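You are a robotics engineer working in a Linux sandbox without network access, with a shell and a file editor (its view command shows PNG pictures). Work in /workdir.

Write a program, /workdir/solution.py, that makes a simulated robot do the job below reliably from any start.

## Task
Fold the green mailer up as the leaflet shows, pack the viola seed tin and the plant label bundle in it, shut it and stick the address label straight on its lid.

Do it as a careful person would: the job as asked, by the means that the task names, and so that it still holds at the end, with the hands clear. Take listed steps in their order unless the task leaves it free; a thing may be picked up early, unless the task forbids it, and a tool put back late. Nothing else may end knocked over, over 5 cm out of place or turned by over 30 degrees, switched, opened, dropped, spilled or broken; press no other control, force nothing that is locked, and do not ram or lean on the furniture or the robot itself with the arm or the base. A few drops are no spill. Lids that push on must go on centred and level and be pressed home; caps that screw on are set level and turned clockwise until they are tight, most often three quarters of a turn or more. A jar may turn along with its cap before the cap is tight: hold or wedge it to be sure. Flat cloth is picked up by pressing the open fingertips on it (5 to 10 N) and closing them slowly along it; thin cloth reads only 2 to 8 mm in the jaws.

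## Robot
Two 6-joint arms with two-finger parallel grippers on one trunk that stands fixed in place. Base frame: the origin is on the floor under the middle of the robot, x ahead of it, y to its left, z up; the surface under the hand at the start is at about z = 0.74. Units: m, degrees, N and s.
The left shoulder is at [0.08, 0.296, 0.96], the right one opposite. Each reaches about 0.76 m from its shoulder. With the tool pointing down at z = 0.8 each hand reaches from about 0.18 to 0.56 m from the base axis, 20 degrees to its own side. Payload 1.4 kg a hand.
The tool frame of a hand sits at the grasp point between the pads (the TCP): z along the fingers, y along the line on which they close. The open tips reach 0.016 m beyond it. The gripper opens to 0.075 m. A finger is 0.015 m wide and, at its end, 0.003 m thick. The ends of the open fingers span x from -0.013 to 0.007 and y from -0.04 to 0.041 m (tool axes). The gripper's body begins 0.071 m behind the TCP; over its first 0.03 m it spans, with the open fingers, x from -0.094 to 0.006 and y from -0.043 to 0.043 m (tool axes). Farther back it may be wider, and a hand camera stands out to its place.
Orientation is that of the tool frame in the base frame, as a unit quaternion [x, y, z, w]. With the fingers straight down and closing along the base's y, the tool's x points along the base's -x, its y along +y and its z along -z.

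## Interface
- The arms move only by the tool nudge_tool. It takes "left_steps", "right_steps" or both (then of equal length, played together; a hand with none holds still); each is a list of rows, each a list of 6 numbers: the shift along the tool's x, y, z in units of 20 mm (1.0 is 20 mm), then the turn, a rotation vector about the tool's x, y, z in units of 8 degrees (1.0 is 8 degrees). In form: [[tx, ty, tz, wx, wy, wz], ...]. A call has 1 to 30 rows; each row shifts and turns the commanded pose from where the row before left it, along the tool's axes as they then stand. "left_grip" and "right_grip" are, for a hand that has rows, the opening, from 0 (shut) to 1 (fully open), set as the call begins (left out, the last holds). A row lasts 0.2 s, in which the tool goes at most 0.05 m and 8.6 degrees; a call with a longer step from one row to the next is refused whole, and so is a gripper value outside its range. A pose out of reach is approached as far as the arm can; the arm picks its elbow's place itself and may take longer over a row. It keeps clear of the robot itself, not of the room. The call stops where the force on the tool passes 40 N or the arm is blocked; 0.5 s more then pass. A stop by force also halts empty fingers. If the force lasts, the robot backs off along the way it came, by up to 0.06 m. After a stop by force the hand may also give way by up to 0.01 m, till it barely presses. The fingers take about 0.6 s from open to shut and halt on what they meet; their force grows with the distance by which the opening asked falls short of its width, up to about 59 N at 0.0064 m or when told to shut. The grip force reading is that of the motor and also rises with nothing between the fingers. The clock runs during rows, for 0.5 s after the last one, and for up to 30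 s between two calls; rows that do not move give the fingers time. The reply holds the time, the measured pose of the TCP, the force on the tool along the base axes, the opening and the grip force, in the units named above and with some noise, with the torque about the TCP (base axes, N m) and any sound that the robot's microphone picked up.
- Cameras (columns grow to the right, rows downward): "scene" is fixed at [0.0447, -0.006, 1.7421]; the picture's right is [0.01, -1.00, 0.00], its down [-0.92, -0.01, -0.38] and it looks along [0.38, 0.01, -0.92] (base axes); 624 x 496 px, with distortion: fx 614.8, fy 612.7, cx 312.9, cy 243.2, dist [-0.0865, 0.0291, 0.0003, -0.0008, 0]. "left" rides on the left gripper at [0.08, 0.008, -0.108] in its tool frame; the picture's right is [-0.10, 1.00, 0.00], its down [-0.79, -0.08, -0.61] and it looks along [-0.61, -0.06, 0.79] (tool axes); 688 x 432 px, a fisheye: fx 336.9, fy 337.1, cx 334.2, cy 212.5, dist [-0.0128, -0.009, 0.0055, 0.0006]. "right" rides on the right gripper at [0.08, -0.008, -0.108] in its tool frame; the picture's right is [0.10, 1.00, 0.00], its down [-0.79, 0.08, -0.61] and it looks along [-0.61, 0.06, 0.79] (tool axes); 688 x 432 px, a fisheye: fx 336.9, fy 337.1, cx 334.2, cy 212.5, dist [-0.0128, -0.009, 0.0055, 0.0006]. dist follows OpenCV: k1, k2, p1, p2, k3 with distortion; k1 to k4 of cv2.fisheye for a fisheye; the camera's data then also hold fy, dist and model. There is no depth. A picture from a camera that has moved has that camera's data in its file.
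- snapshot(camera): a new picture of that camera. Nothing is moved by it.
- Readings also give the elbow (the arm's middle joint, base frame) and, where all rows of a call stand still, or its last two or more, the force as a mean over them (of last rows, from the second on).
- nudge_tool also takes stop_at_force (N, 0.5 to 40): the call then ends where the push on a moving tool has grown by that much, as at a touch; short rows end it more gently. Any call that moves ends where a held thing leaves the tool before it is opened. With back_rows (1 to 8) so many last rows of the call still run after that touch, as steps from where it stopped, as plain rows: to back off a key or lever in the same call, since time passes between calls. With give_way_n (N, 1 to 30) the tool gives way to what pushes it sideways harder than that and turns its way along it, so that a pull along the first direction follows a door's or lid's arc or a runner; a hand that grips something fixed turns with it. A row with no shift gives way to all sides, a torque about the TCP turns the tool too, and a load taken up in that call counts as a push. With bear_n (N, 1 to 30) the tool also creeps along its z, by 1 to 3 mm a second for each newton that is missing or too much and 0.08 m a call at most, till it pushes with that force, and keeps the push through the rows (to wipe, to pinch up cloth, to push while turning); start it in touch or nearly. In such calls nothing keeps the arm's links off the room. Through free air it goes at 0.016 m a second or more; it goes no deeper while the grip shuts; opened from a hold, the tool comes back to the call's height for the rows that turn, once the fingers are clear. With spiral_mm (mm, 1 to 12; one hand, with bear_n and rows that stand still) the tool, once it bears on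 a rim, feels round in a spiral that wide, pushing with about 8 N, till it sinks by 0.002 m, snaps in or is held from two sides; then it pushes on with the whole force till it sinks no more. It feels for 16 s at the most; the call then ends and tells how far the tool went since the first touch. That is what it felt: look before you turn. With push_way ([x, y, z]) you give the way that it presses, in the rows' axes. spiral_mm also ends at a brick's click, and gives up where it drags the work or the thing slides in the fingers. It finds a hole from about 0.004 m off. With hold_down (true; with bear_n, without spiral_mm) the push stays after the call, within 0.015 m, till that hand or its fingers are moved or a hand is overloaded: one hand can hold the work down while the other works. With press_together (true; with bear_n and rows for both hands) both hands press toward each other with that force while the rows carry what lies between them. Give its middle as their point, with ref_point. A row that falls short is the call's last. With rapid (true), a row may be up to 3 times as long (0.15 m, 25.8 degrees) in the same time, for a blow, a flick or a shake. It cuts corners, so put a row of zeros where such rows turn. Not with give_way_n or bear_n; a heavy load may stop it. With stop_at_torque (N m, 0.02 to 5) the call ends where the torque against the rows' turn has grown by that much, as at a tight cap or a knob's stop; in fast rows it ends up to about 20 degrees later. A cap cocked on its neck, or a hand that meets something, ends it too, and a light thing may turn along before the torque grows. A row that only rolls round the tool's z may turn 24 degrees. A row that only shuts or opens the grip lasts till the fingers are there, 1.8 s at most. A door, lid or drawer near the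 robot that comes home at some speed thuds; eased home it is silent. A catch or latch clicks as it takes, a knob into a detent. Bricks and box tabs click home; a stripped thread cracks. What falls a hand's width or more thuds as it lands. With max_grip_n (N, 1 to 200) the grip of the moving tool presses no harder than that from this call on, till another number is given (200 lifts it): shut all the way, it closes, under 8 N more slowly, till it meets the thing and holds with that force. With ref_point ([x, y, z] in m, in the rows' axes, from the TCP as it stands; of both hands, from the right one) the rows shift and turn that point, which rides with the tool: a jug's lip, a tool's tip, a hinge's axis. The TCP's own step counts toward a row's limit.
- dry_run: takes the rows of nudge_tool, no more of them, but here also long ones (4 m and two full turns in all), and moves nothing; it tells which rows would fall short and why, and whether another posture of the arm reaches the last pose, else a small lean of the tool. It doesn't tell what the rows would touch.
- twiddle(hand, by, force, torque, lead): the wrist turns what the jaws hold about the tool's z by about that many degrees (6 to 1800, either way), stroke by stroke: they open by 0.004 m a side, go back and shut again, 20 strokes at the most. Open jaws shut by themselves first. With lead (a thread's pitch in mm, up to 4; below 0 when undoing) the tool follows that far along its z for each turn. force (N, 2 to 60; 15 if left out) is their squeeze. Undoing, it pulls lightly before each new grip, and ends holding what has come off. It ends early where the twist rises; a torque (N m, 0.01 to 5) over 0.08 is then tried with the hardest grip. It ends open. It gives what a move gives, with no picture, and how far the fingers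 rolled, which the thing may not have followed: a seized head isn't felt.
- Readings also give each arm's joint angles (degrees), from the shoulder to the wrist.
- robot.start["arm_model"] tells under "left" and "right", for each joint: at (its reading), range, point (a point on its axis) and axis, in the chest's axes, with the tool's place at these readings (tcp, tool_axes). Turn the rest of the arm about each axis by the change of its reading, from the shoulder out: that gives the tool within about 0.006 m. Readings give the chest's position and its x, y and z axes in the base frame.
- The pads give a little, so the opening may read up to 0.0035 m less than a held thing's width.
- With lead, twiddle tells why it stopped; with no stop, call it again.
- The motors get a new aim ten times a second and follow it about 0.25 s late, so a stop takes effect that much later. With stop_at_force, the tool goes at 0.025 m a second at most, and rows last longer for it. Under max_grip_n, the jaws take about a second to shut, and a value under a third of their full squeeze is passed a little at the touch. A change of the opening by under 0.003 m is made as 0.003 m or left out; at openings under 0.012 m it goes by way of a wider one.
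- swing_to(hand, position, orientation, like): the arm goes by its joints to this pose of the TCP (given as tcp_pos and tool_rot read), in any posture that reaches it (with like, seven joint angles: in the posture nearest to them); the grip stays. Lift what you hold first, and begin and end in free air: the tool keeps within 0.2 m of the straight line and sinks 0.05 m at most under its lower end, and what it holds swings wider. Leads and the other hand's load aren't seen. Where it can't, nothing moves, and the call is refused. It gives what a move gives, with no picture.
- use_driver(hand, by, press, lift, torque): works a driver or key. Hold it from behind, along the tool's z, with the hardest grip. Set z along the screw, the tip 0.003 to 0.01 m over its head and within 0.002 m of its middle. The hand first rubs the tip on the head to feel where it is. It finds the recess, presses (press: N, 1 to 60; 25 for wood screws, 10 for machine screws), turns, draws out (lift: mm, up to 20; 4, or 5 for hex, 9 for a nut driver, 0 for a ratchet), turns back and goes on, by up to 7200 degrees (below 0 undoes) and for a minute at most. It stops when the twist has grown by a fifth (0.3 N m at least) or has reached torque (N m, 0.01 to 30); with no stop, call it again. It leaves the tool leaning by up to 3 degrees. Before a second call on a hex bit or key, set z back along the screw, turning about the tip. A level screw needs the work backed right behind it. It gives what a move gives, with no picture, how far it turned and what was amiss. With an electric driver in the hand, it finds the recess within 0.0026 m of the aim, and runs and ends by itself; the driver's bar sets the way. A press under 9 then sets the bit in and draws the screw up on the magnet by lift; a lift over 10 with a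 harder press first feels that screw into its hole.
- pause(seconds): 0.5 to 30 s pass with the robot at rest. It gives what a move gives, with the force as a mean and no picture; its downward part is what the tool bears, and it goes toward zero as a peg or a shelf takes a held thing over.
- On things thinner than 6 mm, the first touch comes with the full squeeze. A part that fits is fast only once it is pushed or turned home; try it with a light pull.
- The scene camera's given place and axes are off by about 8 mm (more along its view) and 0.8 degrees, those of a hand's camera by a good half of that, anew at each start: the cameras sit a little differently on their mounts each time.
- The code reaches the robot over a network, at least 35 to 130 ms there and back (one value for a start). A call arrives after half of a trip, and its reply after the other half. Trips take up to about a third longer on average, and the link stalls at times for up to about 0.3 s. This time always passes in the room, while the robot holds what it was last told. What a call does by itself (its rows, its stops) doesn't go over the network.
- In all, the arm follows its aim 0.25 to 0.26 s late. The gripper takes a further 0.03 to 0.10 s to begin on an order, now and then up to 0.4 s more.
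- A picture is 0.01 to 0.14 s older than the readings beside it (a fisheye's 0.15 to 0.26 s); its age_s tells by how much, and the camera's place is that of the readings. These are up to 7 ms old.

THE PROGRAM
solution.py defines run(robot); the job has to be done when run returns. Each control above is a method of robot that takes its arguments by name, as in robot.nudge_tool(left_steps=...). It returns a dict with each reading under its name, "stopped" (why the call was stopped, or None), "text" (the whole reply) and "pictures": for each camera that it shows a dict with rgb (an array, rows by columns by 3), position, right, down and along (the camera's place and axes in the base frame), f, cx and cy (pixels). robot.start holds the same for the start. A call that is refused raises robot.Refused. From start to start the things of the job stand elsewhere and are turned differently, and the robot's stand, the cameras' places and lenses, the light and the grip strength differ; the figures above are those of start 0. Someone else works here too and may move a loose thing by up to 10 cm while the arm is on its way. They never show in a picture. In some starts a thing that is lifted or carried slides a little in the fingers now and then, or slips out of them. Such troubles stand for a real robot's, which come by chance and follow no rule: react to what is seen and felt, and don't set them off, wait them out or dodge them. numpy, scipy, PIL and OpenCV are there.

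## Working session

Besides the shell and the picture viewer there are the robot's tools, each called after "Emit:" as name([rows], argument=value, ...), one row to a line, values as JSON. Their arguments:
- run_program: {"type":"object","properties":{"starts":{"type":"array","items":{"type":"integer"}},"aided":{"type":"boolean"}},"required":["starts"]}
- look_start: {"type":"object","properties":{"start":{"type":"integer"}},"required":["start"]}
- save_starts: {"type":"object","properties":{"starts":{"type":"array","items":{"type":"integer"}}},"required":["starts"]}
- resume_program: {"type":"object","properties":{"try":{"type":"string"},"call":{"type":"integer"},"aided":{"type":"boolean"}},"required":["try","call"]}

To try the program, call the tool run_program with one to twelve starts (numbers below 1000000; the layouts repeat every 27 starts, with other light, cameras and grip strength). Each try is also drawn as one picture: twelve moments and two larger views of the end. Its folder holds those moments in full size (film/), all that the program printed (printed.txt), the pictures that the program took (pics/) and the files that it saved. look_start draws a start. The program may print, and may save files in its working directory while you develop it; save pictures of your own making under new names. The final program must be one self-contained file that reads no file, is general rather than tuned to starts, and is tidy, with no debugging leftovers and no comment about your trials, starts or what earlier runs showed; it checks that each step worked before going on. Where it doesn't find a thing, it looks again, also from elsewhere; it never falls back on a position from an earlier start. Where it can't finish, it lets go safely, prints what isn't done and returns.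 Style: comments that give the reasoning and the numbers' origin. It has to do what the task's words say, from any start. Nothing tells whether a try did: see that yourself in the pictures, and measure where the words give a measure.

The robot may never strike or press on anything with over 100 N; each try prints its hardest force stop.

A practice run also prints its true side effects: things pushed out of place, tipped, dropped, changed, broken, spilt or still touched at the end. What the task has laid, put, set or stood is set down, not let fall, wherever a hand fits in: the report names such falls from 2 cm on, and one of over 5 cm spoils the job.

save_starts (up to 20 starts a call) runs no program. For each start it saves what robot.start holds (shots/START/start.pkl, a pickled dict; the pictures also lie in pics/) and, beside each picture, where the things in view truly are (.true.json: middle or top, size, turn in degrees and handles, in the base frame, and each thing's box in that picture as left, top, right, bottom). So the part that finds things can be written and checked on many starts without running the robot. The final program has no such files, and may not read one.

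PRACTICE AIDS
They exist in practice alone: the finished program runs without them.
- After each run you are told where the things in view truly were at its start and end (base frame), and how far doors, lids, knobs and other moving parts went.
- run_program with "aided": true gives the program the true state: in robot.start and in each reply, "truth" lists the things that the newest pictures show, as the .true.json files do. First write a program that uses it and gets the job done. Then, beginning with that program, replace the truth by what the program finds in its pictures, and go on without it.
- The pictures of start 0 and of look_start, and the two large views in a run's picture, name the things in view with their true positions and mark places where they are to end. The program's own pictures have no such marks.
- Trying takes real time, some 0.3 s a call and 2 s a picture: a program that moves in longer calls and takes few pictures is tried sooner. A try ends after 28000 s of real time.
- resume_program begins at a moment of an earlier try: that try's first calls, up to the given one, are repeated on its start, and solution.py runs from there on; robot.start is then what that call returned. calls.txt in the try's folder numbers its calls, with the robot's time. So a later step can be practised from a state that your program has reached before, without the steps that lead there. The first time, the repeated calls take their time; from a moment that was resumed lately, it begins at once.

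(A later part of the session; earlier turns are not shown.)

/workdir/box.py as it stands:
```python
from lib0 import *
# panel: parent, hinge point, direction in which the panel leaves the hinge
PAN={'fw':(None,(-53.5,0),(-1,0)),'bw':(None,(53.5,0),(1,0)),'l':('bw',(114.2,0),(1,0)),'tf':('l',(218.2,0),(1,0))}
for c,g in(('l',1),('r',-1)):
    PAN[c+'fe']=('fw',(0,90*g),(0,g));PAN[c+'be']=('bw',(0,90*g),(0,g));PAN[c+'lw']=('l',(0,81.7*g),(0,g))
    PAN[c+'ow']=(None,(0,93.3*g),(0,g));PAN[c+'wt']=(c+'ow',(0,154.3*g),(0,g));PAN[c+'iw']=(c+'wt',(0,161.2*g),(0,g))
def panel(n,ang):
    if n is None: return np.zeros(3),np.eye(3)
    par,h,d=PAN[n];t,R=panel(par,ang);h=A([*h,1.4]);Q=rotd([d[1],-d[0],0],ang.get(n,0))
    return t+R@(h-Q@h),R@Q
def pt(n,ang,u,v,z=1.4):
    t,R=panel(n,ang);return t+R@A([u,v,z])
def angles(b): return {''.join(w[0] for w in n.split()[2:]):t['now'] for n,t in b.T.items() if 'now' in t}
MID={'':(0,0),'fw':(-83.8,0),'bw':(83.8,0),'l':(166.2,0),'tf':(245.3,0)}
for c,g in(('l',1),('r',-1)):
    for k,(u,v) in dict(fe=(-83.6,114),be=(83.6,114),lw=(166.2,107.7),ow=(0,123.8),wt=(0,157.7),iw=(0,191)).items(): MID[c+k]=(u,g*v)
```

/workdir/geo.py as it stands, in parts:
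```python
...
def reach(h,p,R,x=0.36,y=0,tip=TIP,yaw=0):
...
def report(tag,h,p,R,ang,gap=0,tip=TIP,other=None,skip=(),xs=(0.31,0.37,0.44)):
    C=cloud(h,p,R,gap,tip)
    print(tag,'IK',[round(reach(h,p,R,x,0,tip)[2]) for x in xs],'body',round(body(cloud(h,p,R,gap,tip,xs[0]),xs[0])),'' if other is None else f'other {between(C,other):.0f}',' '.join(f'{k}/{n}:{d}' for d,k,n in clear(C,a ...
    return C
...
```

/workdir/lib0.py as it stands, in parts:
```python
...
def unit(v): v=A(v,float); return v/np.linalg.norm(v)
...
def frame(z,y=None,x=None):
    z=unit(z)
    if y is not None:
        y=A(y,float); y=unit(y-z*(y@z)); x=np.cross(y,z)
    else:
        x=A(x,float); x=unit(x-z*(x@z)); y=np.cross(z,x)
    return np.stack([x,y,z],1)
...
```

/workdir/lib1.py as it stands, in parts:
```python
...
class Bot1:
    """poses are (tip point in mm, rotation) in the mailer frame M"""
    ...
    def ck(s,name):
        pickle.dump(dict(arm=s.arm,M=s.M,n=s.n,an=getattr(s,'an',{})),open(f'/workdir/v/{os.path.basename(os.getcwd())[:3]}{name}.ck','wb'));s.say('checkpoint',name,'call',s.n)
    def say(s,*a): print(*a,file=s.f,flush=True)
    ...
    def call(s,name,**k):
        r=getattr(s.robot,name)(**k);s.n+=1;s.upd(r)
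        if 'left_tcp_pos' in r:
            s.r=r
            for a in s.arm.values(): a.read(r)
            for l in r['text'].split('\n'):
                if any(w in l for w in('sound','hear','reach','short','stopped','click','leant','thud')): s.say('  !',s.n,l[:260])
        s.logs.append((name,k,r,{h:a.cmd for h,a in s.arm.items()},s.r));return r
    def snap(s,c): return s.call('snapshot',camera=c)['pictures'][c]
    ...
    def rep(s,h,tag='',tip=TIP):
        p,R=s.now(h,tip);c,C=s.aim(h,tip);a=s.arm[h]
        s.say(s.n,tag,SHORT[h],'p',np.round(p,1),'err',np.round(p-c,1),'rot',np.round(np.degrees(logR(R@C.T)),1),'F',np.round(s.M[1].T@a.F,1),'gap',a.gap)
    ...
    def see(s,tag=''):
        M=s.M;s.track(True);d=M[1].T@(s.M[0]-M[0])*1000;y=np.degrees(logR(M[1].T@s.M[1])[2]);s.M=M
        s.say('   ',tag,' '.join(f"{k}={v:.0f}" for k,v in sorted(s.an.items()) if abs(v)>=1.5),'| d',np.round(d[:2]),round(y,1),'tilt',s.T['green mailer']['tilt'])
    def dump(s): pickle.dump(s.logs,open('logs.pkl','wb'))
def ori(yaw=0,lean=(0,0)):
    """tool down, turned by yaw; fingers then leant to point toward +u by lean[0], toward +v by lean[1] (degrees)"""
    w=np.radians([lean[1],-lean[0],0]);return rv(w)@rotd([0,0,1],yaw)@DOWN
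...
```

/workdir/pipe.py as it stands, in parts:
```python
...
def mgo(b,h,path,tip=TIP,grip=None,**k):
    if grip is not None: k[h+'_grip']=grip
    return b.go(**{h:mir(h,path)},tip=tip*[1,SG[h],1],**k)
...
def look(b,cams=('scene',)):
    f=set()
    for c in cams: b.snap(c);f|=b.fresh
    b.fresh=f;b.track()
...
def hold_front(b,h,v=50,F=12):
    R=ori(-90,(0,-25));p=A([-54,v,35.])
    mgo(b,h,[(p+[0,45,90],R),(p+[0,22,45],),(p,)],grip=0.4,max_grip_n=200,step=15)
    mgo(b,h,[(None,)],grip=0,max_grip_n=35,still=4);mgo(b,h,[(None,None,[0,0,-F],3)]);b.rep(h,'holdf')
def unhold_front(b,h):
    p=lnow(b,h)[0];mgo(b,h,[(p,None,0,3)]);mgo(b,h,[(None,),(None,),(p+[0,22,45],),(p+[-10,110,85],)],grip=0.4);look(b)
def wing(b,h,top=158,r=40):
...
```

```bash
cd /workdir; cat pipe.py; cat exp/e48.py
```

```text
from lib1 import *
from box import *
MI=np.diag([1.,-1,1]);OTH={'left':'right','right':'left'};SG={'left':1,'right':-1}
def mir(h,path):
    "path written for the left hand -> hand h"
    if h=='left': return path
    out=[]
    for w in path:
        w=list(w)
        for i in (0,2):
            if len(w)>i and w[i] is not None: w[i]=MI@(A(w[i],float)*np.ones(3))
        if len(w)>1 and w[1] is not None: w[1]=MI@w[1]@MI
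        out.append(tuple(w))
    return out
def mgo(b,h,path,tip=TIP,grip=None,**k):
    if grip is not None: k[h+'_grip']=grip
    return b.go(**{h:mir(h,path)},tip=tip*[1,SG[h],1],**k)
def lnow(b,h,tip=TIP):
    p,R=b.now(h,tip*[1,SG[h],1]);return mir(h,[(p,R)])[0]
def look(b,cams=('scene',)):
    f=set()
    for c in cams: b.snap(c);f|=b.fresh
    b.fresh=f;b.track()
def lift(b,h,dz=22,**k):
    p=b.aim(h)[0];b.go(**{h:[(None,None,0),(p+[0,0,dz],)]},**k)
def hold(b,h,p,R,F=14,grip=0.65,via=()):
    p=A(p,float);b.go(**{h:list(via)+[(p+[0,0,22],R)],h+'_grip':grip},max_grip_n=200)
    b.go(**{h:[(p+[0,0,7],),(p-[0,0,2],None,None,3),(None,None,[0,0,-F],5)]});b.rep(h,'hold')
def drag(b,x,y,yaw):
    for it in range(3):
        to=(A([x/1000,y/1000,0.74]),rotd([0,0,1],yaw));P={h:A([0,130*g,0.]) for h,g in SG.items()}
        Q={h:b.L(to[0]+to[1]@P[h]/1000,np.eye(3),np.zeros(3))[0] for h in P}
        if max(np.linalg.norm(Q[h]-P[h]) for h in P)<12: break
        b.go(**{h:[(P[h]+[0,0,40],ori(-20*g,(20,0)))] for h,g in SG.items()},left_grip=0,right_grip=0)
        b.go(**{h:[(P[h]+[0,0,10],),(P[h]+[0,0,2],None,None,2),(None,None,[0,0,-6])] for h in P})
        b.go(**{h:[(None,None,[0,0,-6]+3.5*unit(Q[h]-P[h])),(Q[h]+[0,0,2],None,None,6),(None,None,None,2),(None,None,[0,0,-4]),(None,None,0),(Q[h]+[0,0,40],)] for h in P})
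        look(b)
PAD=A([0.005,0.0375,0.016])
def strut_ear(b,h='left',u=-78):
    R=ori(15,(10,-14));n=h[0]+'fe'
    for it in range(3):
        mgo(b,h,[([u,148,30],R)],PAD,1,max_grip_n=200)
        mgo(b,h,[([u,143,6],),([u,143,-3],None,[0,0,-2],3)],PAD,still=1)
        mgo(b,h,[([u,138,-4],None,[0,-7,-3],3)],PAD)
        def P(a):
            t=np.radians(a);return pt('lfe',{'lfe':a},u,138,0)-[0,0,4],None,7*A([0,-np.cos(t),-np.sin(t)])+1.2*A([0,-np.sin(t),np.cos(t)]),1
        mgo(b,h,[P(a) for a in (5,20,35,50,60)],PAD);b.see('strut')
        mgo(b,h,[(lnow(b,h,PAD)[0]+[0,15,10],None,0),([u,165,70],)],PAD);look(b)
        if b.an[n]>12: return True
def ear_grasp(al,back=0,F=0,flip=1,du=0):
    an={'fw':al};R=panel('fw',an)[1];d=unit([du,.8,.6])
    an['lfe']=np.degrees(np.arctan2(d@R[:,2],d[1]));R=panel('lfe',an)[1]
    return pt('lfe',an,-88,108)+back*d,frame(-d,y=-flip*R[:,2]),A([0,0,-F])
def front_wall(b,h='left'):
    G=ear_grasp;p,R,_=G(0,45)
    mgo(b,h,[(p+[0,10,30],R),(p-[0,0,6],)],grip=0.35)
    mgo(b,h,[(G(0)[0]-[0,0,3],)],still=1,step=10)
    mgo(b,h,[(None,)],grip=0,max_grip_n=50,still=5);b.rep(h)
    mgo(b,h,[G(x,du=max(0,x-80)/200) for x in np.linspace(0,104,14)[1:]],step=10,still=1);b.rep(h);b.see()
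    mgo(b,h,[G(x) for x in np.linspace(90,56,5)])
    mgo(b,h,[(None,),(None,),G(56,55)],grip=0.45);look(b);a0=b.an['fw']
    H=lambda a,back=0:G(a,back,0,-1,-0.15)
    p,R,_=H(a0,55);R0=G(56)[1]
    mgo(b,h,[(p,R0@rotd([0,0,1],-50)),(p,R0@rotd([0,0,1],-100)),(p,R)] if 0 else [(p,R0@rotd([0,0,1],50)),(p,R0@rotd([0,0,1],100)),(p,R)]);b.say(np.degrees(b.arm[h].q))
    mgo(b,h,[H(a0)],still=1,step=10)
    mgo(b,h,[(None,)],grip=0,max_grip_n=50,still=5);b.rep(h)
    mgo(b,h,[H(x) for x in np.linspace(a0,160,14)[1:]],step=10,still=1);b.rep(h);b.snap('scene');b.see();b.say(np.degrees(b.arm[h].q))
    b.call('pause',seconds=20);b.see()
    mgo(b,h,[H(x) for x in np.linspace(160,97,8)[1:]])
    mgo(b,h,[(None,),(None,),H(97,60)],grip=0.6);look(b)
def ear(b,h,name,R,hh,r,top=165,F=2.5):
    an={k:b.an[k] for k in('fw','bw')};su=1 if name=='be' else -1;n='l'+name
    def P(e,f=1,rr=r,off=5):
        an[n]=e;return pt(n,an,su*(53.5+hh),90+rr,-off),R,f*F*panel(n,an)[1][:,2]
    e0=min(0,b.an[h[0]+name]);p=P(e0,0,75,12)[0]
    mgo(b,h,[(p+[0,0,50],R),(p,),P(e0,0,r,12)],grip=0,max_grip_n=200)
    mgo(b,h,[P(e) for e in np.linspace(10,top,15)],still=1);b.rep(h,name);b.see();b.call('pause',seconds=15)
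    mgo(b,h,[P(e,(e-90)/75) for e in np.linspace(top,90,5)]+[(P(80,0,r,25)[0],None,0),(P(80,0,r,25)[0]+[-20*(su>0),30,50],)]);look(b)
def ears(b,h):
    ear(b,h,'fe',ori(0,(0,-22)),25,34,152,2);ear(b,h,'be',ori(0,(38,-25)),25,34,168)
def strut_side(b,h,u=-6):
    R=ori(15,(22,-14))
    for it in range(3):
        mgo(b,h,[([u,200,90],),([u,229,30],R)],PAD,1,max_grip_n=200)
        mgo(b,h,[([u,224,5],),([u,224,-3],None,[0,0,-2],4)],PAD,still=1)
        z=lnow(b,h,PAD)[0][2]
        for F in (7,9,11):
            mgo(b,h,[([u,219,z],None,[0,-F,-1],3)],PAD,still=1);b.rep(h,'edge',PAD*[1,SG[h],1])
            if lnow(b,h,PAD)[0][1]<219: break
        def P(a):
            t=np.radians(a);return pt('liw',{'low':a*.16,'lwt':a*.42,'liw':a*.42},u,219,0)-[0,0,4],None,6*A([0,-np.cos(t),-np.sin(t)])+2.2*A([0,-np.sin(t),np.cos(t)]),1
        mgo(b,h,[P(a) for a in (4,16,30,44,58,72,84)],PAD);b.see('strut')
        mgo(b,h,[(lnow(b,h,PAD)[0]+[0,10,15],None,0),([u,240,90],)],PAD);look(b)
        if b.an[h[0]+'wt']+b.an[h[0]+'iw']>12: return True
def raise_side(b,h):
    def G(a,t,back=0,F=0):
        an={'low':a,'lwt':t/2,'liw':t/2};R=panel('liw',an)[1];d=R[:,1]
        return pt('liw',an,0,200)+back*d,frame(-d,y=R[:,2]*-1)@rotd([0,1,0],-22),F*panel('low',an)[1][:,2]
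    R=G(0,36)[1];low=TIP+[0,0.019*np.sign(-R[2,1]),0]
    mgo(b,h,[([-8,245,30],R),([-8,235,8],),([0,203,8],None,None,3)],low,grip=0.5);b.rep(h,'under',low*[1,SG[h],1]);b.see()
    mgo(b,h,[(G(0,36)[0],None,None,3)],still=1)
    mgo(b,h,[(None,)],grip=0,max_grip_n=30,still=5)
    mgo(b,h,[G(a,np.interp(a,[0,50,88],[36,15,6]),0,2) for a in np.linspace(0,88,12)[1:]],still=1);b.rep(h);b.see()
    mgo(b,h,[G(a,12,0,0) for a in (75,62,52)])
    mgo(b,h,[(None,),(None,),G(52,12,50)],grip=0.66,max_grip_n=200);look(b)
def seat_walls(b,h):
    R=ori(0,(15,-20))
    P=lambda a,F=0:(pt('fw',{'fw':a},-53.5-45,62,-5),R,[F,0,0])
    p=P(b.an['fw']-25)[0]
    mgo(b,h,[(p+[0,30,60],R),(p,),P(80,1),P(95,2)],grip=0,still=1);b.rep(h,'fw');b.see()
    mgo(b,h,[(p+[10,0,0],None,0),(p+[0,40,60],),([0,200,110],ori(0,(10,-35)))]);b.snap('scene');b.see()
    R=ori(0,(10,-48))
    P=lambda a,F=0,v=108:(pt('l',{'bw':a},160,v,-8),R,[-F,0,0])
    a=b.an['bw']-14
    mgo(b,h,[P(a,0,175),P(a),P(80,.5),P(97,1)],still=1);b.rep(h,'bw');b.see()
    mgo(b,h,[P(80),P(80,0,175),([0,200,110],)]);look(b)
G1=A([-0.003,-0.0265,0.016]);O1=A([-0.003,0.0248,0.016])
def roll_side(b,h):
    def S(a,t,r=38,F=2.5,lean=-28):
        an={'low':a,'lwt':t/2,'liw':t/2}
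        return pt('liw',an,0,161.2+r,-3),ori(0,(31,lean)),F*panel('liw',an)[1][:,2]
    p=S(44,17)[0]
    mgo(b,h,[(p+[0,45,50],ori(0,(31,-28))),(p+[0,30,-5],),(p+[0,5,-3],)],G1)
    for W in ([S(a,20) for a in (55,70,85,92)],[S(92,t,F=3.5) for t in (35,50,65)],[S(92,t,F=3.5) for t in (80,95)]):
        mgo(b,h,W,G1,still=1);b.rep(h,tip=G1*[1,SG[h],1]);b.see()
    b.snap('scene');b.ck('n')
    for z,lean in ((36,-15),(22,0)):
        mgo(b,h,[([0,95,z],ori(0,(31,lean)),[0,-2,-2],3)],O1,still=1);b.rep(h,tip=O1*[1,SG[h],1]);b.see()
    b.snap('scene');b.ck('o')
    mgo(b,h,[([0,90,20],None,0,4)],grip=0,max_grip_n=30,still=5);b.rep(h);b.snap('scene');b.see()
    mgo(b,h,[(None,),(None,),([-25,90,100],)],grip=0.4);mgo(b,h,[([-20,190,130],)]);look(b)
def wing_grasp(al,back=0,F=0,lid=0,du=-0.1):
    an={'bw':al,'l':lid};R=panel('l',an)[1];d=unit([du,0.8,0.6]);a=np.radians(al)
    an['llw']=np.degrees(np.arctan2(d@R[:,2],d[1]));R=panel('llw',an)[1]
    return pt('llw',an,170,102)+back*d,frame(-d,y=-R[:,2]),F*A([-np.sin(a),0,np.cos(a)])
def seat_back(b,h,to=99):
    W=lambda a,back=0,F=0:wing_grasp(a,back,F,4,0);a=b.an['bw']
    mgo(b,h,[(W(a,70)[0]+[0,0,10],W(a)[1])],grip=0.55);mgo(b,h,[W(a)],step=12)
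    mgo(b,h,[(None,)],grip=0,max_grip_n=22,still=5)
    mgo(b,h,[W(to,0,1.5)],step=6,still=2);b.see('seat')
    mgo(b,h,[W(90)],step=6);mgo(b,h,[(None,),(None,),W(90,70)],grip=0.4);look(b)
def arc(b,h):
    def S(a,t,r=38,F=2.5,lean=-28):
        an={'low':a,'lwt':t/2,'liw':t/2}
        return pt('liw',an,0,161.2+r,-3),ori(0,(31,lean)),F*panel('liw',an)[1][:,2]
    p=S(44,17)[0]
    mgo(b,h,[(p+[0,45,50],ori(0,(31,-28))),(p+[0,30,-5],),(p+[0,5,-3],)],G1,grip=0.66,max_grip_n=200)
    mgo(b,h,[S(a,20) for a in (55,70,85,92)]+[S(92,t,F=3.5) for t in (35,50,65,80,95)],G1,still=1);b.see('arc')

def seat_front(b,h):
    R=ori(0,(15,-20))
    P=lambda a,F=0:(pt('fw',{'fw':a},-53.5-45,62,-5),R,[F,0,0])
    p=P(b.an['fw']-25)[0]
    mgo(b,h,[(p+[0,30,60],R),(p,),P(80,1),P(95,2)],grip=0,still=1);b.see('seat')
    mgo(b,h,[(p+[10,0,0],None,0),(p+[0,40,60],),([-20,200,110],ori(0,(10,-35)))])
def O(g): return A([-0.003,g/2000,0.016])
def swap(b,h):
    "h becomes the holder"
    o=OTH[h];lift(b,o);mgo(b,o,[([-10,70,95],),([-30,190,100],ori(0,(10,-22)))])
    p,R=mir(h,[([8,33,3],ori(0,(34,-6)))])[0];hold(b,h,p,R,12,0.55,via=mir(h,[([-30,150,100],ori(0,(34,-6))),([-20,33,90],)]));look(b)

def fork(b,h):
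    c=h[0];o=OTH[h]
    def st(t): b.track(True);b.say(t,np.round(b.now(h)[0]),[round(float(b.an[k]),1) for k in(c+'ow',c+'wt',c+'iw','bw','fw',c+'fe',c+'be')],b.arm[h].gap,b.r[h+'_grip_force'],b.arm[h].F,b.arm[o].F,np.round(b.M[0][:2]*1000))
    I=lambda g:O(-g)
    mgo(b,h,[([0,94,48],ori(0,(31,-20)),[0,-1,-3],3)],O(36),grip=36/75,still=1)
    mgo(b,h,[([0,95,24],ori(0,(31,-6)),[0,-1,-2],4),([0,95,17],ori(0,(31,0)),0,2)],O(36),still=1);st('36 down')
    mgo(b,h,[([0,90,15],None,0,3)],grip=0,still=5);st('squeeze');b.ck('o')
    r=mgo(b,h,[(None,)],grip=0,max_grip_n=12,still=2)
    for F in (10,16,22):
        r=mgo(b,h,[([0,90,14],None,[0,0,-F],2)],still=1);st(F)
    mgo(b,h,[([0,90,17],None,[0,0,-6],3)],grip=0,max_grip_n=30,still=2);st('hold')
def hold_front(b,h,v=50,F=12):
    R=ori(-90,(0,-25));p=A([-54,v,35.])
    mgo(b,h,[(p+[0,45,90],R),(p+[0,22,45],),(p,)],grip=0.4,max_grip_n=200,step=15)
    mgo(b,h,[(None,)],grip=0,max_grip_n=35,still=4);mgo(b,h,[(None,None,[0,0,-F],3)]);b.rep(h,'holdf')
def unhold_front(b,h):
    p=lnow(b,h)[0];mgo(b,h,[(p,None,0,3)]);mgo(b,h,[(None,),(None,),(p+[0,22,45],),(p+[-10,110,85],)],grip=0.4);look(b)
def wing(b,h,top=158,r=40):
    def P(w,f=1,off=4):
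        an={'bw':89,'l':b.an['l']+f*4*np.cos(np.radians(w)),'llw':w}
        return pt('llw',an,166,81.7+r,-off),ori(0,(np.interp(w,[0,150],[-5,38]),-50)),f*4*panel('llw',an)[1][:,2]
    p,R,_=P(0,0,16)
    mgo(b,h,[([0,200,140],R),(p+[0,45,30],),(p,)],grip=0,max_grip_n=200)
    mgo(b,h,[P(w) for w in np.linspace(8,80,8)],still=1);b.rep(h,'wing');b.see()
    mgo(b,h,[P(w) for w in np.linspace(90,top,8)],still=1);b.rep(h,'wing');b.see();b.call('pause',seconds=15)
    p=P(85,0,20)[0]
    mgo(b,h,[P(w,(w-90)/70) for w in np.linspace(top,90,5)]+[(p,None,0),(p+[-10,70,30],)]);look(b)
def tuck(b,h,top=130):
    psi=np.radians(45);l0=b.an['l'];U=A([-0.003,0.0,0.016])
    def G(t,back=0,r=26):
        an=dict(bw=89,l=l0,tf=t);R=panel('tf',an)[1];d=R[:,0]*np.cos(psi)+A([0,np.sin(psi),0])
        return pt('tf',an,218.2+r,35)+back*d,frame(-d,y=-R[:,2])
    mgo(b,h,[([-20,150,230],G(0)[1]),G(0,60),G(0)],grip=0.45,max_grip_n=200)
    mgo(b,h,[(None,)],grip=0,max_grip_n=40,still=4);b.rep(h,'tuck')
    mgo(b,h,[G(t) for t in np.linspace(0,62,9)[1:]],still=1);b.rep(h,'tuck');b.see();b.say(np.degrees(b.arm[h].q))
    R=G(62)[1];sg=np.sign(R[2,1]);g=34;T=TIP+[0,sg*g/2000,0]
    def P(t,f=1):
        an=dict(bw=89,l=l0,tf=t);return pt('tf',an,218.2+30,38,-1),R,f*A([1.5,0,-10])
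    mgo(b,h,[P(62,.6)+(3,)],T,grip=g/75,still=1);b.rep(h,'open',T*[1,SG[h],1]);b.see()
    for W in((72,82,92),(104,116,top)):
        mgo(b,h,[P(t) for t in W],T,still=1);b.rep(h,'push',T*[1,SG[h],1]);b.see()
    b.snap('scene');p=P(55)[0]
    mgo(b,h,[P(100,.4),P(70,0),(p,),(p+[-60,50,40],)],T);look(b)
import sys; sys.path.insert(0,'/workdir')
from pipe import *
def run(robot):
    b=Bot1(robot,ck='/workdir/v/061r.ck')
    hold_front(b,'right');look(b);wing(b,'left');b.ck('s')
    unhold_front(b,'right');hold_front(b,'left');look(b);wing(b,'right');b.ck('t')
    tuck(b,'right');b.ck('u')
    b.dump()
```

```bash
cd /workdir; cat box.py geo.py g12.py g13.py fit0.py show.py last.sh
```

```text
from lib0 import *
# panel: parent, hinge point, direction in which the panel leaves the hinge
PAN={'fw':(None,(-53.5,0),(-1,0)),'bw':(None,(53.5,0),(1,0)),'l':('bw',(114.2,0),(1,0)),'tf':('l',(218.2,0),(1,0))}
for c,g in(('l',1),('r',-1)):
    PAN[c+'fe']=('fw',(0,90*g),(0,g));PAN[c+'be']=('bw',(0,90*g),(0,g));PAN[c+'lw']=('l',(0,81.7*g),(0,g))
    PAN[c+'ow']=(None,(0,93.3*g),(0,g));PAN[c+'wt']=(c+'ow',(0,154.3*g),(0,g));PAN[c+'iw']=(c+'wt',(0,161.2*g),(0,g))
def panel(n,ang):
    if n is None: return np.zeros(3),np.eye(3)
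    par,h,d=PAN[n];t,R=panel(par,ang);h=A([*h,1.4]);Q=rotd([d[1],-d[0],0],ang.get(n,0))
    return t+R@(h-Q@h),R@Q
def pt(n,ang,u,v,z=1.4):
    t,R=panel(n,ang);return t+R@A([u,v,z])
def angles(b): return {''.join(w[0] for w in n.split()[2:]):t['now'] for n,t in b.T.items() if 'now' in t}
MID={'':(0,0),'fw':(-83.8,0),'bw':(83.8,0),'l':(166.2,0),'tf':(245.3,0)}
for c,g in(('l',1),('r',-1)):
    for k,(u,v) in dict(fe=(-83.6,114),be=(83.6,114),lw=(166.2,107.7),ow=(0,123.8),wt=(0,157.7),iw=(0,191)).items(): MID[c+k]=(u,g*v)
from lib1 import *
from box import *
POLY={None:[(-53.5,-93.3),(53.5,-93.3),(53.5,93.3),(-53.5,93.3)],'fw':[(-113.5,-90),(-53.5,-90),(-53.5,90),(-113.5,90)],'bw':[(53.5,-90),(114.2,-90),(114.2,90),(53.5,90)],
 'l':[(114.2,-81.7),(218.2,-81.7),(218.2,81.7),(114.2,81.7)],'tf':[(218.2,-77),(254,-77),(267,-72),(272.4,-58),(272.4,58),(267,72),(254,77),(218.2,77)]}
for c,g in(('l',1),('r',-1)):
    H=dict(fe=[(-56,90),(-111.5,90),(-110,114),(-95.5,138),(-56,138)],be=[(56,90),(111.5,90),(110,114),(95.5,138),(56,138)],lw=[(117,81.7),(210.5,81.7),(192.5,133.7),(160,133.7),(141.5,120.5),(125,103.5),(117.5,90)],
      ow=[(-54.7,93.3),(54.7,93.3),(54.7,154.3),(-54.7,154.3)],wt=[(-50.3,154.3),(50.3,154.3),(50.3,161.2),(-50.3,161.2)],iw=[(-50.3,161.2),(50.3,161.2),(47.5,219),(-47.5,219)])
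    for k,P in H.items(): POLY[c+k]=[(u,g*v) for u,v in P]
def grid(xs,ys,zs): return np.stack(np.meshgrid(xs,ys,zs,indexing='ij'),-1).reshape(-1,3)
ls=np.linspace
def handpts(gap):
    F=[]
    for d in ls(0,87,13):
        for sg in(1,-1):
            for x in ls(5,-10-65*d/87,2+int(d/10)):
                for t in(0,3+(min(22,43-gap/2+8)-3)*d/87): F.append([x,sg*(gap/2+t),16-d,0])
    F=A(F);out={'tip':F[F[:,2]>0],'finger':F[F[:,2]<=0]}
    out['body']=np.c_[grid(ls(-94,6,9),ls(-45,45,9),[-71,-86,-101,-115]),np.zeros(324)]
    out['wrist']=A([[-44,0,z,32] for z in(-130,-150,-170,-190)],float)
    out['cam']=A([[88,0,-118,25]]+[[x,0,-120,7] for x in(10,25,40,55)],float)
    return out
def pdist(P,poly):
    poly=A(poly,float);a=poly;d=np.roll(poly,-1,0)-a
    t=np.clip(((P[:,None,:2]-a)*d).sum(2)/(d*d).sum(1),0,1);e=np.linalg.norm(P[:,None,:2]-a-t[...,None]*d,axis=2).min(1)
    c=d[:,0]*(P[:,None,1]-a[:,1])-d[:,1]*(P[:,None,0]-a[:,0]);e[(c>=0).all(1)|(c<=0).all(1)]=0
    return np.hypot(e,P[:,2]-1.4)-1.4
S18=pickle.load(open('/workdir/shots/18/start.pkl','rb'));KK={h:Kin(S18['arm_model'][h]) for h in('left','right')}
def reach(h,p,R,x=0.36,y=0,tip=TIP,yaw=0):
    K=KK[h];Z=rotd([0,0,1],yaw);R=Z@R;P=A([x,y,0.74])+Z@A(p)/1000-R@tip
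    w=P-0.17*R[:,2]-0.044*R[:,0];az=np.arctan2(w[1]-K.pt[0][1],w[0]-0.06);best=None
    for j7 in(0,1.3,-1.3):
        q,e=K.ik(P,R,A([-az,0.6,1.7,0.3,1.57,j7]),it=40)
        if best is None or e<best[1]-1e-4: best=(q,e)
        if e<1e-4: break
    q,e=best;lo=K.lim[:,0].copy();lo[2]=np.radians(22)
    return q,e,np.degrees(np.minimum(q-lo,K.lim[:,1]-q)).min() if e<1e-3 else -e*1000
def cloud(h,p,R,gap=0,tip=TIP,x=0.36):
    o=A(p,float)-R@tip*1000;out={k:np.c_[P[:,:3]@R.T+o,P[:,3]] for k,P in handpts(gap).items()}
    q,e,m=reach(h,p,R,x,0,tip);Pj=(KK[h].fk(q,True)[3]-[x,0,0.74])*1000
    if e<1e-3: out['arm']=A([[*(Pj[i]+(Pj[i+1]-Pj[i])*t),36] for i in(2,3) for t in ls(0,1,8)])
    return out
def clear(C,ang,skip=(),lim=8,table=True):
    res=[]
    for n,poly in POLY.items():
        t,R=panel(n,ang)
        if abs(R[2,2])>0.999 and abs(t[2])<0.5: continue
        for k,P in C.items():
            if (k,n) in skip or n in skip: continue
            d=(pdist((P[:,:3]-t)@R,poly)-P[:,3]).min()
            if d<lim: res.append((round(float(d)),k,n))
    if table:
        for k,P in C.items():
            d=(P[:,2]-P[:,3]).min()-3
            if k not in('tip','finger') and d<lim: res.append((round(float(d)),k,'table'))
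    return sorted(res)
def between(C,D):
    a=np.vstack(list(C.values()));b=np.vstack(list(D.values()))
    from scipy.spatial.distance import cdist
    return (cdist(a[:,:3],b[:,:3])-a[:,3,None]-b[None,:,3]).min()
def body(C,x=0.36):
    P=np.vstack([v for k,v in C.items()]);X=P[:,0]+x*1000;Z=P[:,2]+740
    return (np.hypot(np.maximum(X-110,0),np.maximum(Z-915,0))-P[:,3]).min()
def report(tag,h,p,R,ang,gap=0,tip=TIP,other=None,skip=(),xs=(0.31,0.37,0.44)):
    C=cloud(h,p,R,gap,tip)
    print(tag,'IK',[round(reach(h,p,R,x,0,tip)[2]) for x in xs],'body',round(body(cloud(h,p,R,gap,tip,xs[0]),xs[0])),'' if other is None else f'other {between(C,other):.0f}',' '.join(f'{k}/{n}:{d}' for d,k,n in clear(C,ang,skip)))
    return C
def tilted(az,tilt,roll=0):
    """wrist lies toward azimuth az (0 = +u, 90 = +v, 180 = robot), tilt from vertical; roll 0 = camera underneath"""
    return rotd([0,0,1],az-180)@rotd([0,1,0],-tilt)@DOWN@rotd([0,0,1],-roll)
from geo import *
T=dict(fw=89,bw=89,lfe=90,rfe=90,lbe=90,rbe=90,low=90,row=90,lwt=90,rwt=90,liw=90,riw=90,l=4)
xs=(0.36,0.39,0.42)
print('wing sweep')
for name,Rf in(('ori48',lambda w:ori(0,(np.interp(w,[0,150],[-5,38]),-50))),('camtop',lambda w:tilted(90+w/8,55,180)),('camunder',lambda w:tilted(90+w/8,55,0))):
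  for w in(0,50,100,155):
    an=dict(T,llw=w);p=pt('llw',an,168,81.7+40,-5);report(f'{name} {w}','left',p,Rf(w),an,skip=[('tip','llw')],xs=xs)
print('tuck')
for psi in(30,50):
 for flip in(1,-1):
  for l,t in((4,0),(4,40),(4,80),(10,105)):
    an=dict(T,llw=95,rlw=95,l=l,tf=t);R=panel('tf',an)[1];d=R[:,0]*np.cos(np.radians(psi))+A([0,np.sin(np.radians(psi)),0])
    p=pt('tf',an,248,45);Rr=frame(-d,y=flip*R[:,2]);report(f'{psi} {flip} {l} {t} {np.round(np.degrees(reach("left",p,Rr,0.39)[0]))}','left',p,Rr,an,3,skip=['tf'],xs=xs)
from geo import *
T=dict(fw=89,bw=89,lfe=90,rfe=90,lbe=90,rbe=90,low=90,row=90,lwt=90,rwt=90,liw=90,riw=90,l=4)
xs=(0.36,0.39,0.42)
for d0 in((0,1,0.0),(-.1,1,0.15),(0,1,.25)):
 for flip in(1,-1):
  for l,t in((4,0),(4,70),(4,140)):
    an=dict(T,l=l,tf=t);R=panel('tf',an)[1];d=unit(d0)
    p=pt('tf',an,248,55);Rr=frame(-d,y=flip*R[:,2]);report(f'{d0} {flip} {t} {np.round(np.degrees(reach("left",p,Rr,0.39)[0]))}','left',p,Rr,an,3,skip=['tf'],xs=xs)
from dev import *
from scipy.ndimage import map_coordinates, gaussian_filter
HALF=A([(272.4,0),(272.4,58),(267,72),(254,77.2),(218,77.2),(218,83),(210.5,83),(192.5,133.7),(160,133.7),(141.5,120.5),(125,103.5),(117.5,90),(111.5,90),(110,114),(95.5,138),(56,138),(54.7,138),(54.7,154),(50.3,154),(50.3,161),(47.5,219),(-47.5,219),(-50.3,161),(-50.3,154),(-54.7,154),(-54.7,138),(-56,138),(-95.5,138),(-110,114),(-111.5,90),(-113.5,90),(-113.5,12)])/1000
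def samples(half,step=0.004):
    P=[];N=[]
    for sg in (1,-1):
        for a,b in zip(half[:-1],half[1:]):
            d=b-a;L=np.linalg.norm(d)
            if L<0.008: continue
            n=A([d[1],-d[0]])/L
            for t in np.arange(0.003,L-0.002,step):
                p=a+d*t/L;P.append([p[0],sg*p[1],0.0025]);N.append([n[0],sg*n[1],0])
    return A(P),A(N)
def green(rgb):
    f=gaussian_filter(rgb.astype(np.float32),(0.6,0.6,0))
    return (f[...,1]-f[...,0])/(f[...,1]+f[...,0]+8)
def moved(cam,x,c0):
    R=rv(x[3:]);c=dict(cam)
    c['position']=c0+R@(cam['position']-c0)+x[:3]
    for k in('right','down','along'): c[k]=R@cam[k]
    return c
def fit(cam,T,half=HALF,radii=(40,30,20,12,8,5,3,3)):
    G=green(cam['rgb']);V=cam['rgb'].astype(np.float32).mean(2)
    P,N=samples(half);P=P@T[1].T+T[0];N=N@T[1].T
    c0=cam['position'].copy();x=np.zeros(6)
    for it,rad in enumerate(radii):
        c=moved(cam,x,c0);px=project(c,P);n=project(c,P+0.001*N)-px
        t=project(c,P+0.001*np.cross([0,0,1],N))-px;t/=np.linalg.norm(t,axis=1)[:,None]
        n=n-t*(n*t).sum(1)[:,None];n/=np.linalg.norm(n,axis=1)[:,None]
        s=np.arange(-rad-4,rad+4.1,0.5);q=px[:,None]+n[:,None]*s[None,:,None]
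        g=map_coordinates(G,[q[...,1],q[...,0]],order=1,cval=np.nan);v=map_coordinates(V,[q[...,1],q[...,0]],order=1,cval=0)
        d=g[:,:-4]-g[:,4:];d=np.nan_to_num(d)[:,6:-6];ss=s[8:-8]
        k=np.argmax(d*(1-0.3*np.abs(ss)/rad),1);i=np.arange(len(k))
        ok=(d[i,k]>0.08)&(v[i,k+16]>v[i,k]*1.15)&(g[i,k+16]<-0.03)
        km=np.clip(k,2,d.shape[1]-3);w=np.stack([d[i,km+j] for j in range(-2,3)],1).clip(1e-6)**2
        off=ss[km]+(w@np.arange(-2,3))/w.sum(1)*0.5
        J=np.stack([((project(moved(cam,x+1e-5*e,c0),P)-px)*n).sum(1)/1e-5 for e in np.eye(6)],1)
        dx=np.zeros(6);pr=np.diag(1/A([.02,.02,.02,.08,.08,.08])**2)*(1+rad**2/4)
        for _ in range(8):
            r=off-J@dx;W=ok/(1+(r/(rad/5+0.2))**2)
            dx=np.linalg.solve(J.T@(J*W[:,None])+pr,J.T@(W*off)-pr@x)
        x+=dx
    return moved(cam,x,c0),x,ok.sum(),np.median(np.abs(r[ok]))
if __name__=='__main__':
    Pc=pics('004_start0');T=(A([0.262,0.030,0.740]),rotd([0,0,1],6.3));acc=[]
    for n,h,cam,r in Pc:
        c,x,k,e=fit(cam,T)
        if h!='scene':
            p=A(r[h+'_tcp_pos']);dp=x[:3]+(rv(x[3:])-np.eye(3))@(p-cam['position'])
            print(n,h,k,round(e,2),'cam',np.round(x[:3]*1000,1),'rot',np.round(np.degrees(x[3:]),1),'tcp',np.round(dp*1000,1),np.round(r[h+'_joint angles']))
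        im=rect(c,T,ur=(-0.125,0.285),vr=(-0.235,0.235),res=0.0003).astype(np.float32)
        im[im.sum(2)<20]=np.nan
        g=green(np.nan_to_num(im));bad=(np.abs(g+0.0)<0.035)&(np.nan_to_num(im).mean(2)<90);bad=cv2.morphologyEx(bad.astype(np.uint8),cv2.MORPH_OPEN,np.ones((15,15)))>0
        im[bad]=np.nan;acc.append(im[:,:im.shape[1]//2]);acc.append(im[:,::-1][:,:im.shape[1]//2])
    m=np.nan_to_num(np.nanmedian(acc,0));m=(m*1.5).clip(0,255).astype(np.uint8).copy()
    for u in range(-120,290,20):
        y=int((285-u)/0.3);cv2.line(m,(0,y),(12,y),(255,0,0));cv2.putText(m,str(u),(14,y+4),0,0.4,(0,0,0))
    for v in range(0,240,20):
        x=int((235-v)/0.3);cv2.line(m,(x,0),(x,12),(255,0,0));cv2.putText(m,str(v),(x-10,24),0,0.4,(0,0,0))
    for p in HALF*1000: cv2.circle(m,(int((235-p[1])/0.3),int((285-p[0])/0.3)),2,(255,0,0),-1)
    save(m)
from dev import *
import subprocess
run=subprocess.check_output('sh last.sh',shell=True,text=True).strip().split('/')[-1]
cam=sys.argv[1] if len(sys.argv)>1 else 'scene';sel=slice(*[int(x) if x else None for x in sys.argv[2].split(':')]) if len(sys.argv)>2 else slice(None)
P=[p for p in pics(run) if cam=='all' or p[1]==cam or (cam=='hand' and p[1]!='scene')][sel];ims=[]
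for n,c,k,r in P:
    im=k['rgb'][90:400,110:460] if c=='scene' else cv2.resize(k['rgb'],None,fx=0.72,fy=0.72,interpolation=cv2.INTER_AREA)
    im=(255*(im/255.)**0.7).astype(np.uint8);cv2.putText(im,f'{n}',(2,14),0,0.5,(255,0,0));ims.append(im)
save(tile(ims,min(len(ims),4 if cam=='scene' else 3)))
ls -d /workdir/runs/* | sort | tail -${1:-1} | head -1
```

View /workdir/start0/pics/000_scene.png

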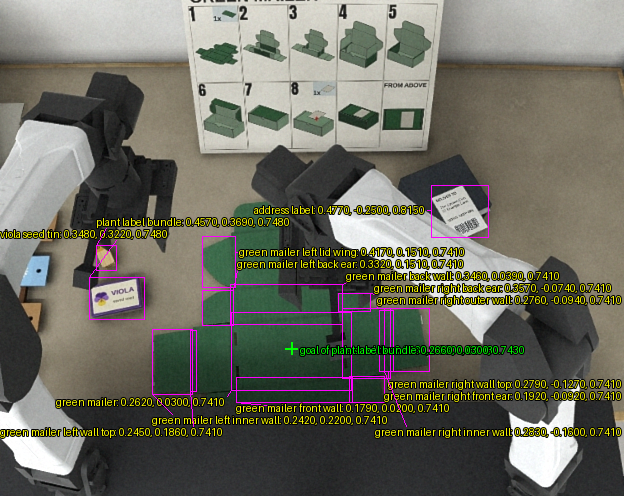

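```bash
cd /workdir; cat > g14.py <<'E'
from geo import *
T=dict(fw=89,bw=89,lfe=90,rfe=90,lbe=90,rbe=90,low=90,row=90,lwt=90,rwt=90,liw=90,riw=90,l=4)
xs=(0.36,0.39,0.42)
for psi in (0,10,20):
 for flip in(1,):
  for l,t in((0,0),(0,50),(0,100),(0,150)):
    an=dict(T,l=l,tf=t);R=panel('tf',an)[1];d=A([0,np.cos(np.radians(psi)),0])+R[:,0]*np.sin(np.radians(psi))
    p=pt('tf',an,250,55);Rr=frame(-d,y=flip*R[:,2]);report(f'{psi} {flip} {t} {np.round(np.degrees(reach("left",p,Rr,0.39)[0]))}','left',p,Rr,an,3,skip=['tf'],xs=xs)
E
python g14.py; python g13.py
```

```text
0 1 0 [  10.   53.  125.  -88.   10. -118.] IK [-224, -216, -216] body 260  finger/llw:0 finger/l:3 body/llw:7
0 1 50 [  9.  50. 120. -80.   9. 118.] IK [-46, -46, -46] body 200  finger/llw:-1 finger/l:3 body/llw:7
0 1 100 [  9.  49. 120. -78.   9.  81.] IK [5, 7, 6] body 160  finger/llw:-1 finger/l:1 body/llw:7
0 1 150 [  9.  47. 121. -78.   9.  31.] IK [5, 7, 6] body 187  finger/llw:-1 tip/l:-1 finger/l:0 body/llw:7
10 1 0 [  9.  36. 116. -11.  13. 118.] IK [-55, -47, -40] body 261  
10 1 50 [  9.  38. 127. -53.  18. 110.] IK [7, 8, 9] body 179  finger/llw:2
10 1 100 [  9.  48. 128. -88.  19.  86.] IK [-31, -10, 3] body 138  finger/llw:1
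10 1 150 [  9.  59. 122. -88.  16.  62.] IK [-157, -134, -112] body 207  finger/llw:-1 finger/l:0 tip/l:0 body/llw:7
20 1 0 [  9.  33. 108.  17.  22. 114.] IK [2, 4, 5] body 234  
20 1 50 [ 10.  29. 132. -43.  28. 104.] IK [13, 14, 15] body 170  
20 1 100 [ 10.  48. 136. -88.  30.  87.] IK [-73, -47, -23] body 120  finger/llw:4
20 1 150 [  9.  66. 131. -88.  26.  71.] IK [-280, -241, -206] body 197  cam/table:-2 finger/llw:-1 finger/l:0 tip/l:2 tip/llw:6 body/llw:7
(0, 1, 0.0) 1 0 [  9.  54. 118. -82.   9. 118.] IK [-209, -209, -209] body 253  finger/llw:0 finger/l:2 body/llw:7
(0, 1, 0.0) 1 70 [  9.  49. 121. -80.   9. 107.] IK [3, 7, 6] body 160  finger/llw:-1 finger/l:1 body/llw:7
(0, 1, 0.0) 1 140 [  9.  46. 123. -79.   9.  37.] IK [4, 7, 7] body 183  finger/llw:-1 tip/l:0 finger/l:1 body/llw:7
(0, 1, 0.0) -1 0 [  9.  32. 126. -69.   9.  -3.] IK [8, 7, 7] body 187  
(0, 1, 0.0) -1 70 [ 11.  37. 142. -88.  11. -73.] IK [-28, -4, 4] body 170  
(0, 1, 0.0) -1 140 [  11.   59.  133.  -88.   11. -118.] IK [-186, -145, -112] body 190  finger/llw:-1 finger/l:5 tip/l:7 body/llw:8
(-0.1, 1, 0.15) 1 0 [  9.  37. 127. -43.  17. 118.] IK [-108, -103, -99] body 242  finger/l:7 finger/llw:7
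(-0.1, 1, 0.15) 1 70 [  9.  35. 125. -40.  17.  78.] IK [16, 15, 14] body 152  finger/llw:4 finger/l:7
(-0.1, 1, 0.15) 1 140 [ 10.  33. 126. -40.  18.   9.] IK [17, 16, 16] body 187  finger/l:-1 finger/llw:2 tip/l:2
(-0.1, 1, 0.15) -1 0 [ 11.  21. 126. -29.  19. -29.] IK [18, 17, 16] body 200  
(-0.1, 1, 0.15) -1 70 [ 14.  21. 144. -51.  21. -96.] IK [20, 19, 18] body 127  
(-0.1, 1, 0.15) -1 140 [  12.   43.  141.  -68.   19. -118.] IK [-175, -181, -186] body 178  finger/llw:5 finger/l:8
(0, 1, 0.25) 1 0 [  9.  34. 115.   1.  16. 118.] IK [-13, -5, 1] body 254  
(0, 1, 0.25) 1 70 [  9.  34. 112.   0.  17.  52.] IK [15, 15, 15] body 168  finger/l:6 finger/llw:7
(0, 1, 0.25) 1 140 [ 11.  32. 114.  -3.  18. -15.] IK [16, 16, 15] body 202  finger/l:-1 finger/llw:-1 tip/l:0
(0, 1, 0.25) -1 0 [ 12.  22. 112.   7.  18. -52.] IK [17, 16, 16] body 235  
(0, 1, 0.25) -1 70 [  13.   18.  134.  -13.   19. -118.] IK [2, -4, -14] body 170  
(0, 1, 0.25) -1 140 [ 10.  38. 128. -20.  17. 118.] IK [-163, -154, -146] body 191  finger/llw:1 finger/l:4 tip/l:7
```

```bash
cd /workdir; cat >> pipe.py <<'E'
def tuck(b,h,top=130,wait=10,d0=(0.02,1,0.25)):
    l0=b.an['l'];d=unit(d0)
    def G(t,back=0,r=33):
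        an=dict(bw=89,l=l0,tf=t);R=panel('tf',an)[1]
        return pt('tf',an,218.2+r,55)+back*d,frame(-d,y=R[:,2])
    p,R=G(3,60);R0=frame(-unit([0,1,1.2]),y=[-1,0,0])
    mgo(b,h,[([-10,190,170],),([40,170,240],R0),(p,R)],grip=0.45,max_grip_n=200);b.say(np.degrees(b.arm[h].q))
    mgo(b,h,[G(3)],step=12)
    mgo(b,h,[(None,)],grip=0,max_grip_n=40,still=4);b.rep(h,'tuck');b.see()
    for W in ((10,70),(78,top)):
        mgo(b,h,[G(t) for t in np.linspace(*W,8)],still=1);b.rep(h,'tuck');b.snap('scene');b.see();b.say(np.degrees(b.arm[h].q))
    b.call('pause',seconds=wait);e=top*0.58
    mgo(b,h,[G(t) for t in np.linspace(top,e,7)[1:]]);mgo(b,h,[(None,),(None,),G(e,60)],grip=0.35);look(b)
    mgo(b,h,[([0,200,190],R0),([0,200,140],ori(0,(-5,-50)))])
E
cat > exp/e49.py <<'E'
import sys; sys.path.insert(0,'/workdir')
from pipe import *
def run(robot):
    b=Bot1(robot,ck='/workdir/v/061r.ck')
    hold_front(b,'right');look(b);tuck(b,'left');b.ck('s')
    wing(b,'left');b.ck('t')
    unhold_front(b,'right');hold_front(b,'left');look(b);wing(b,'right');b.ck('u')
    b.dump()
E
cp exp/e49.py solution.py
```

```text
(no output)
```

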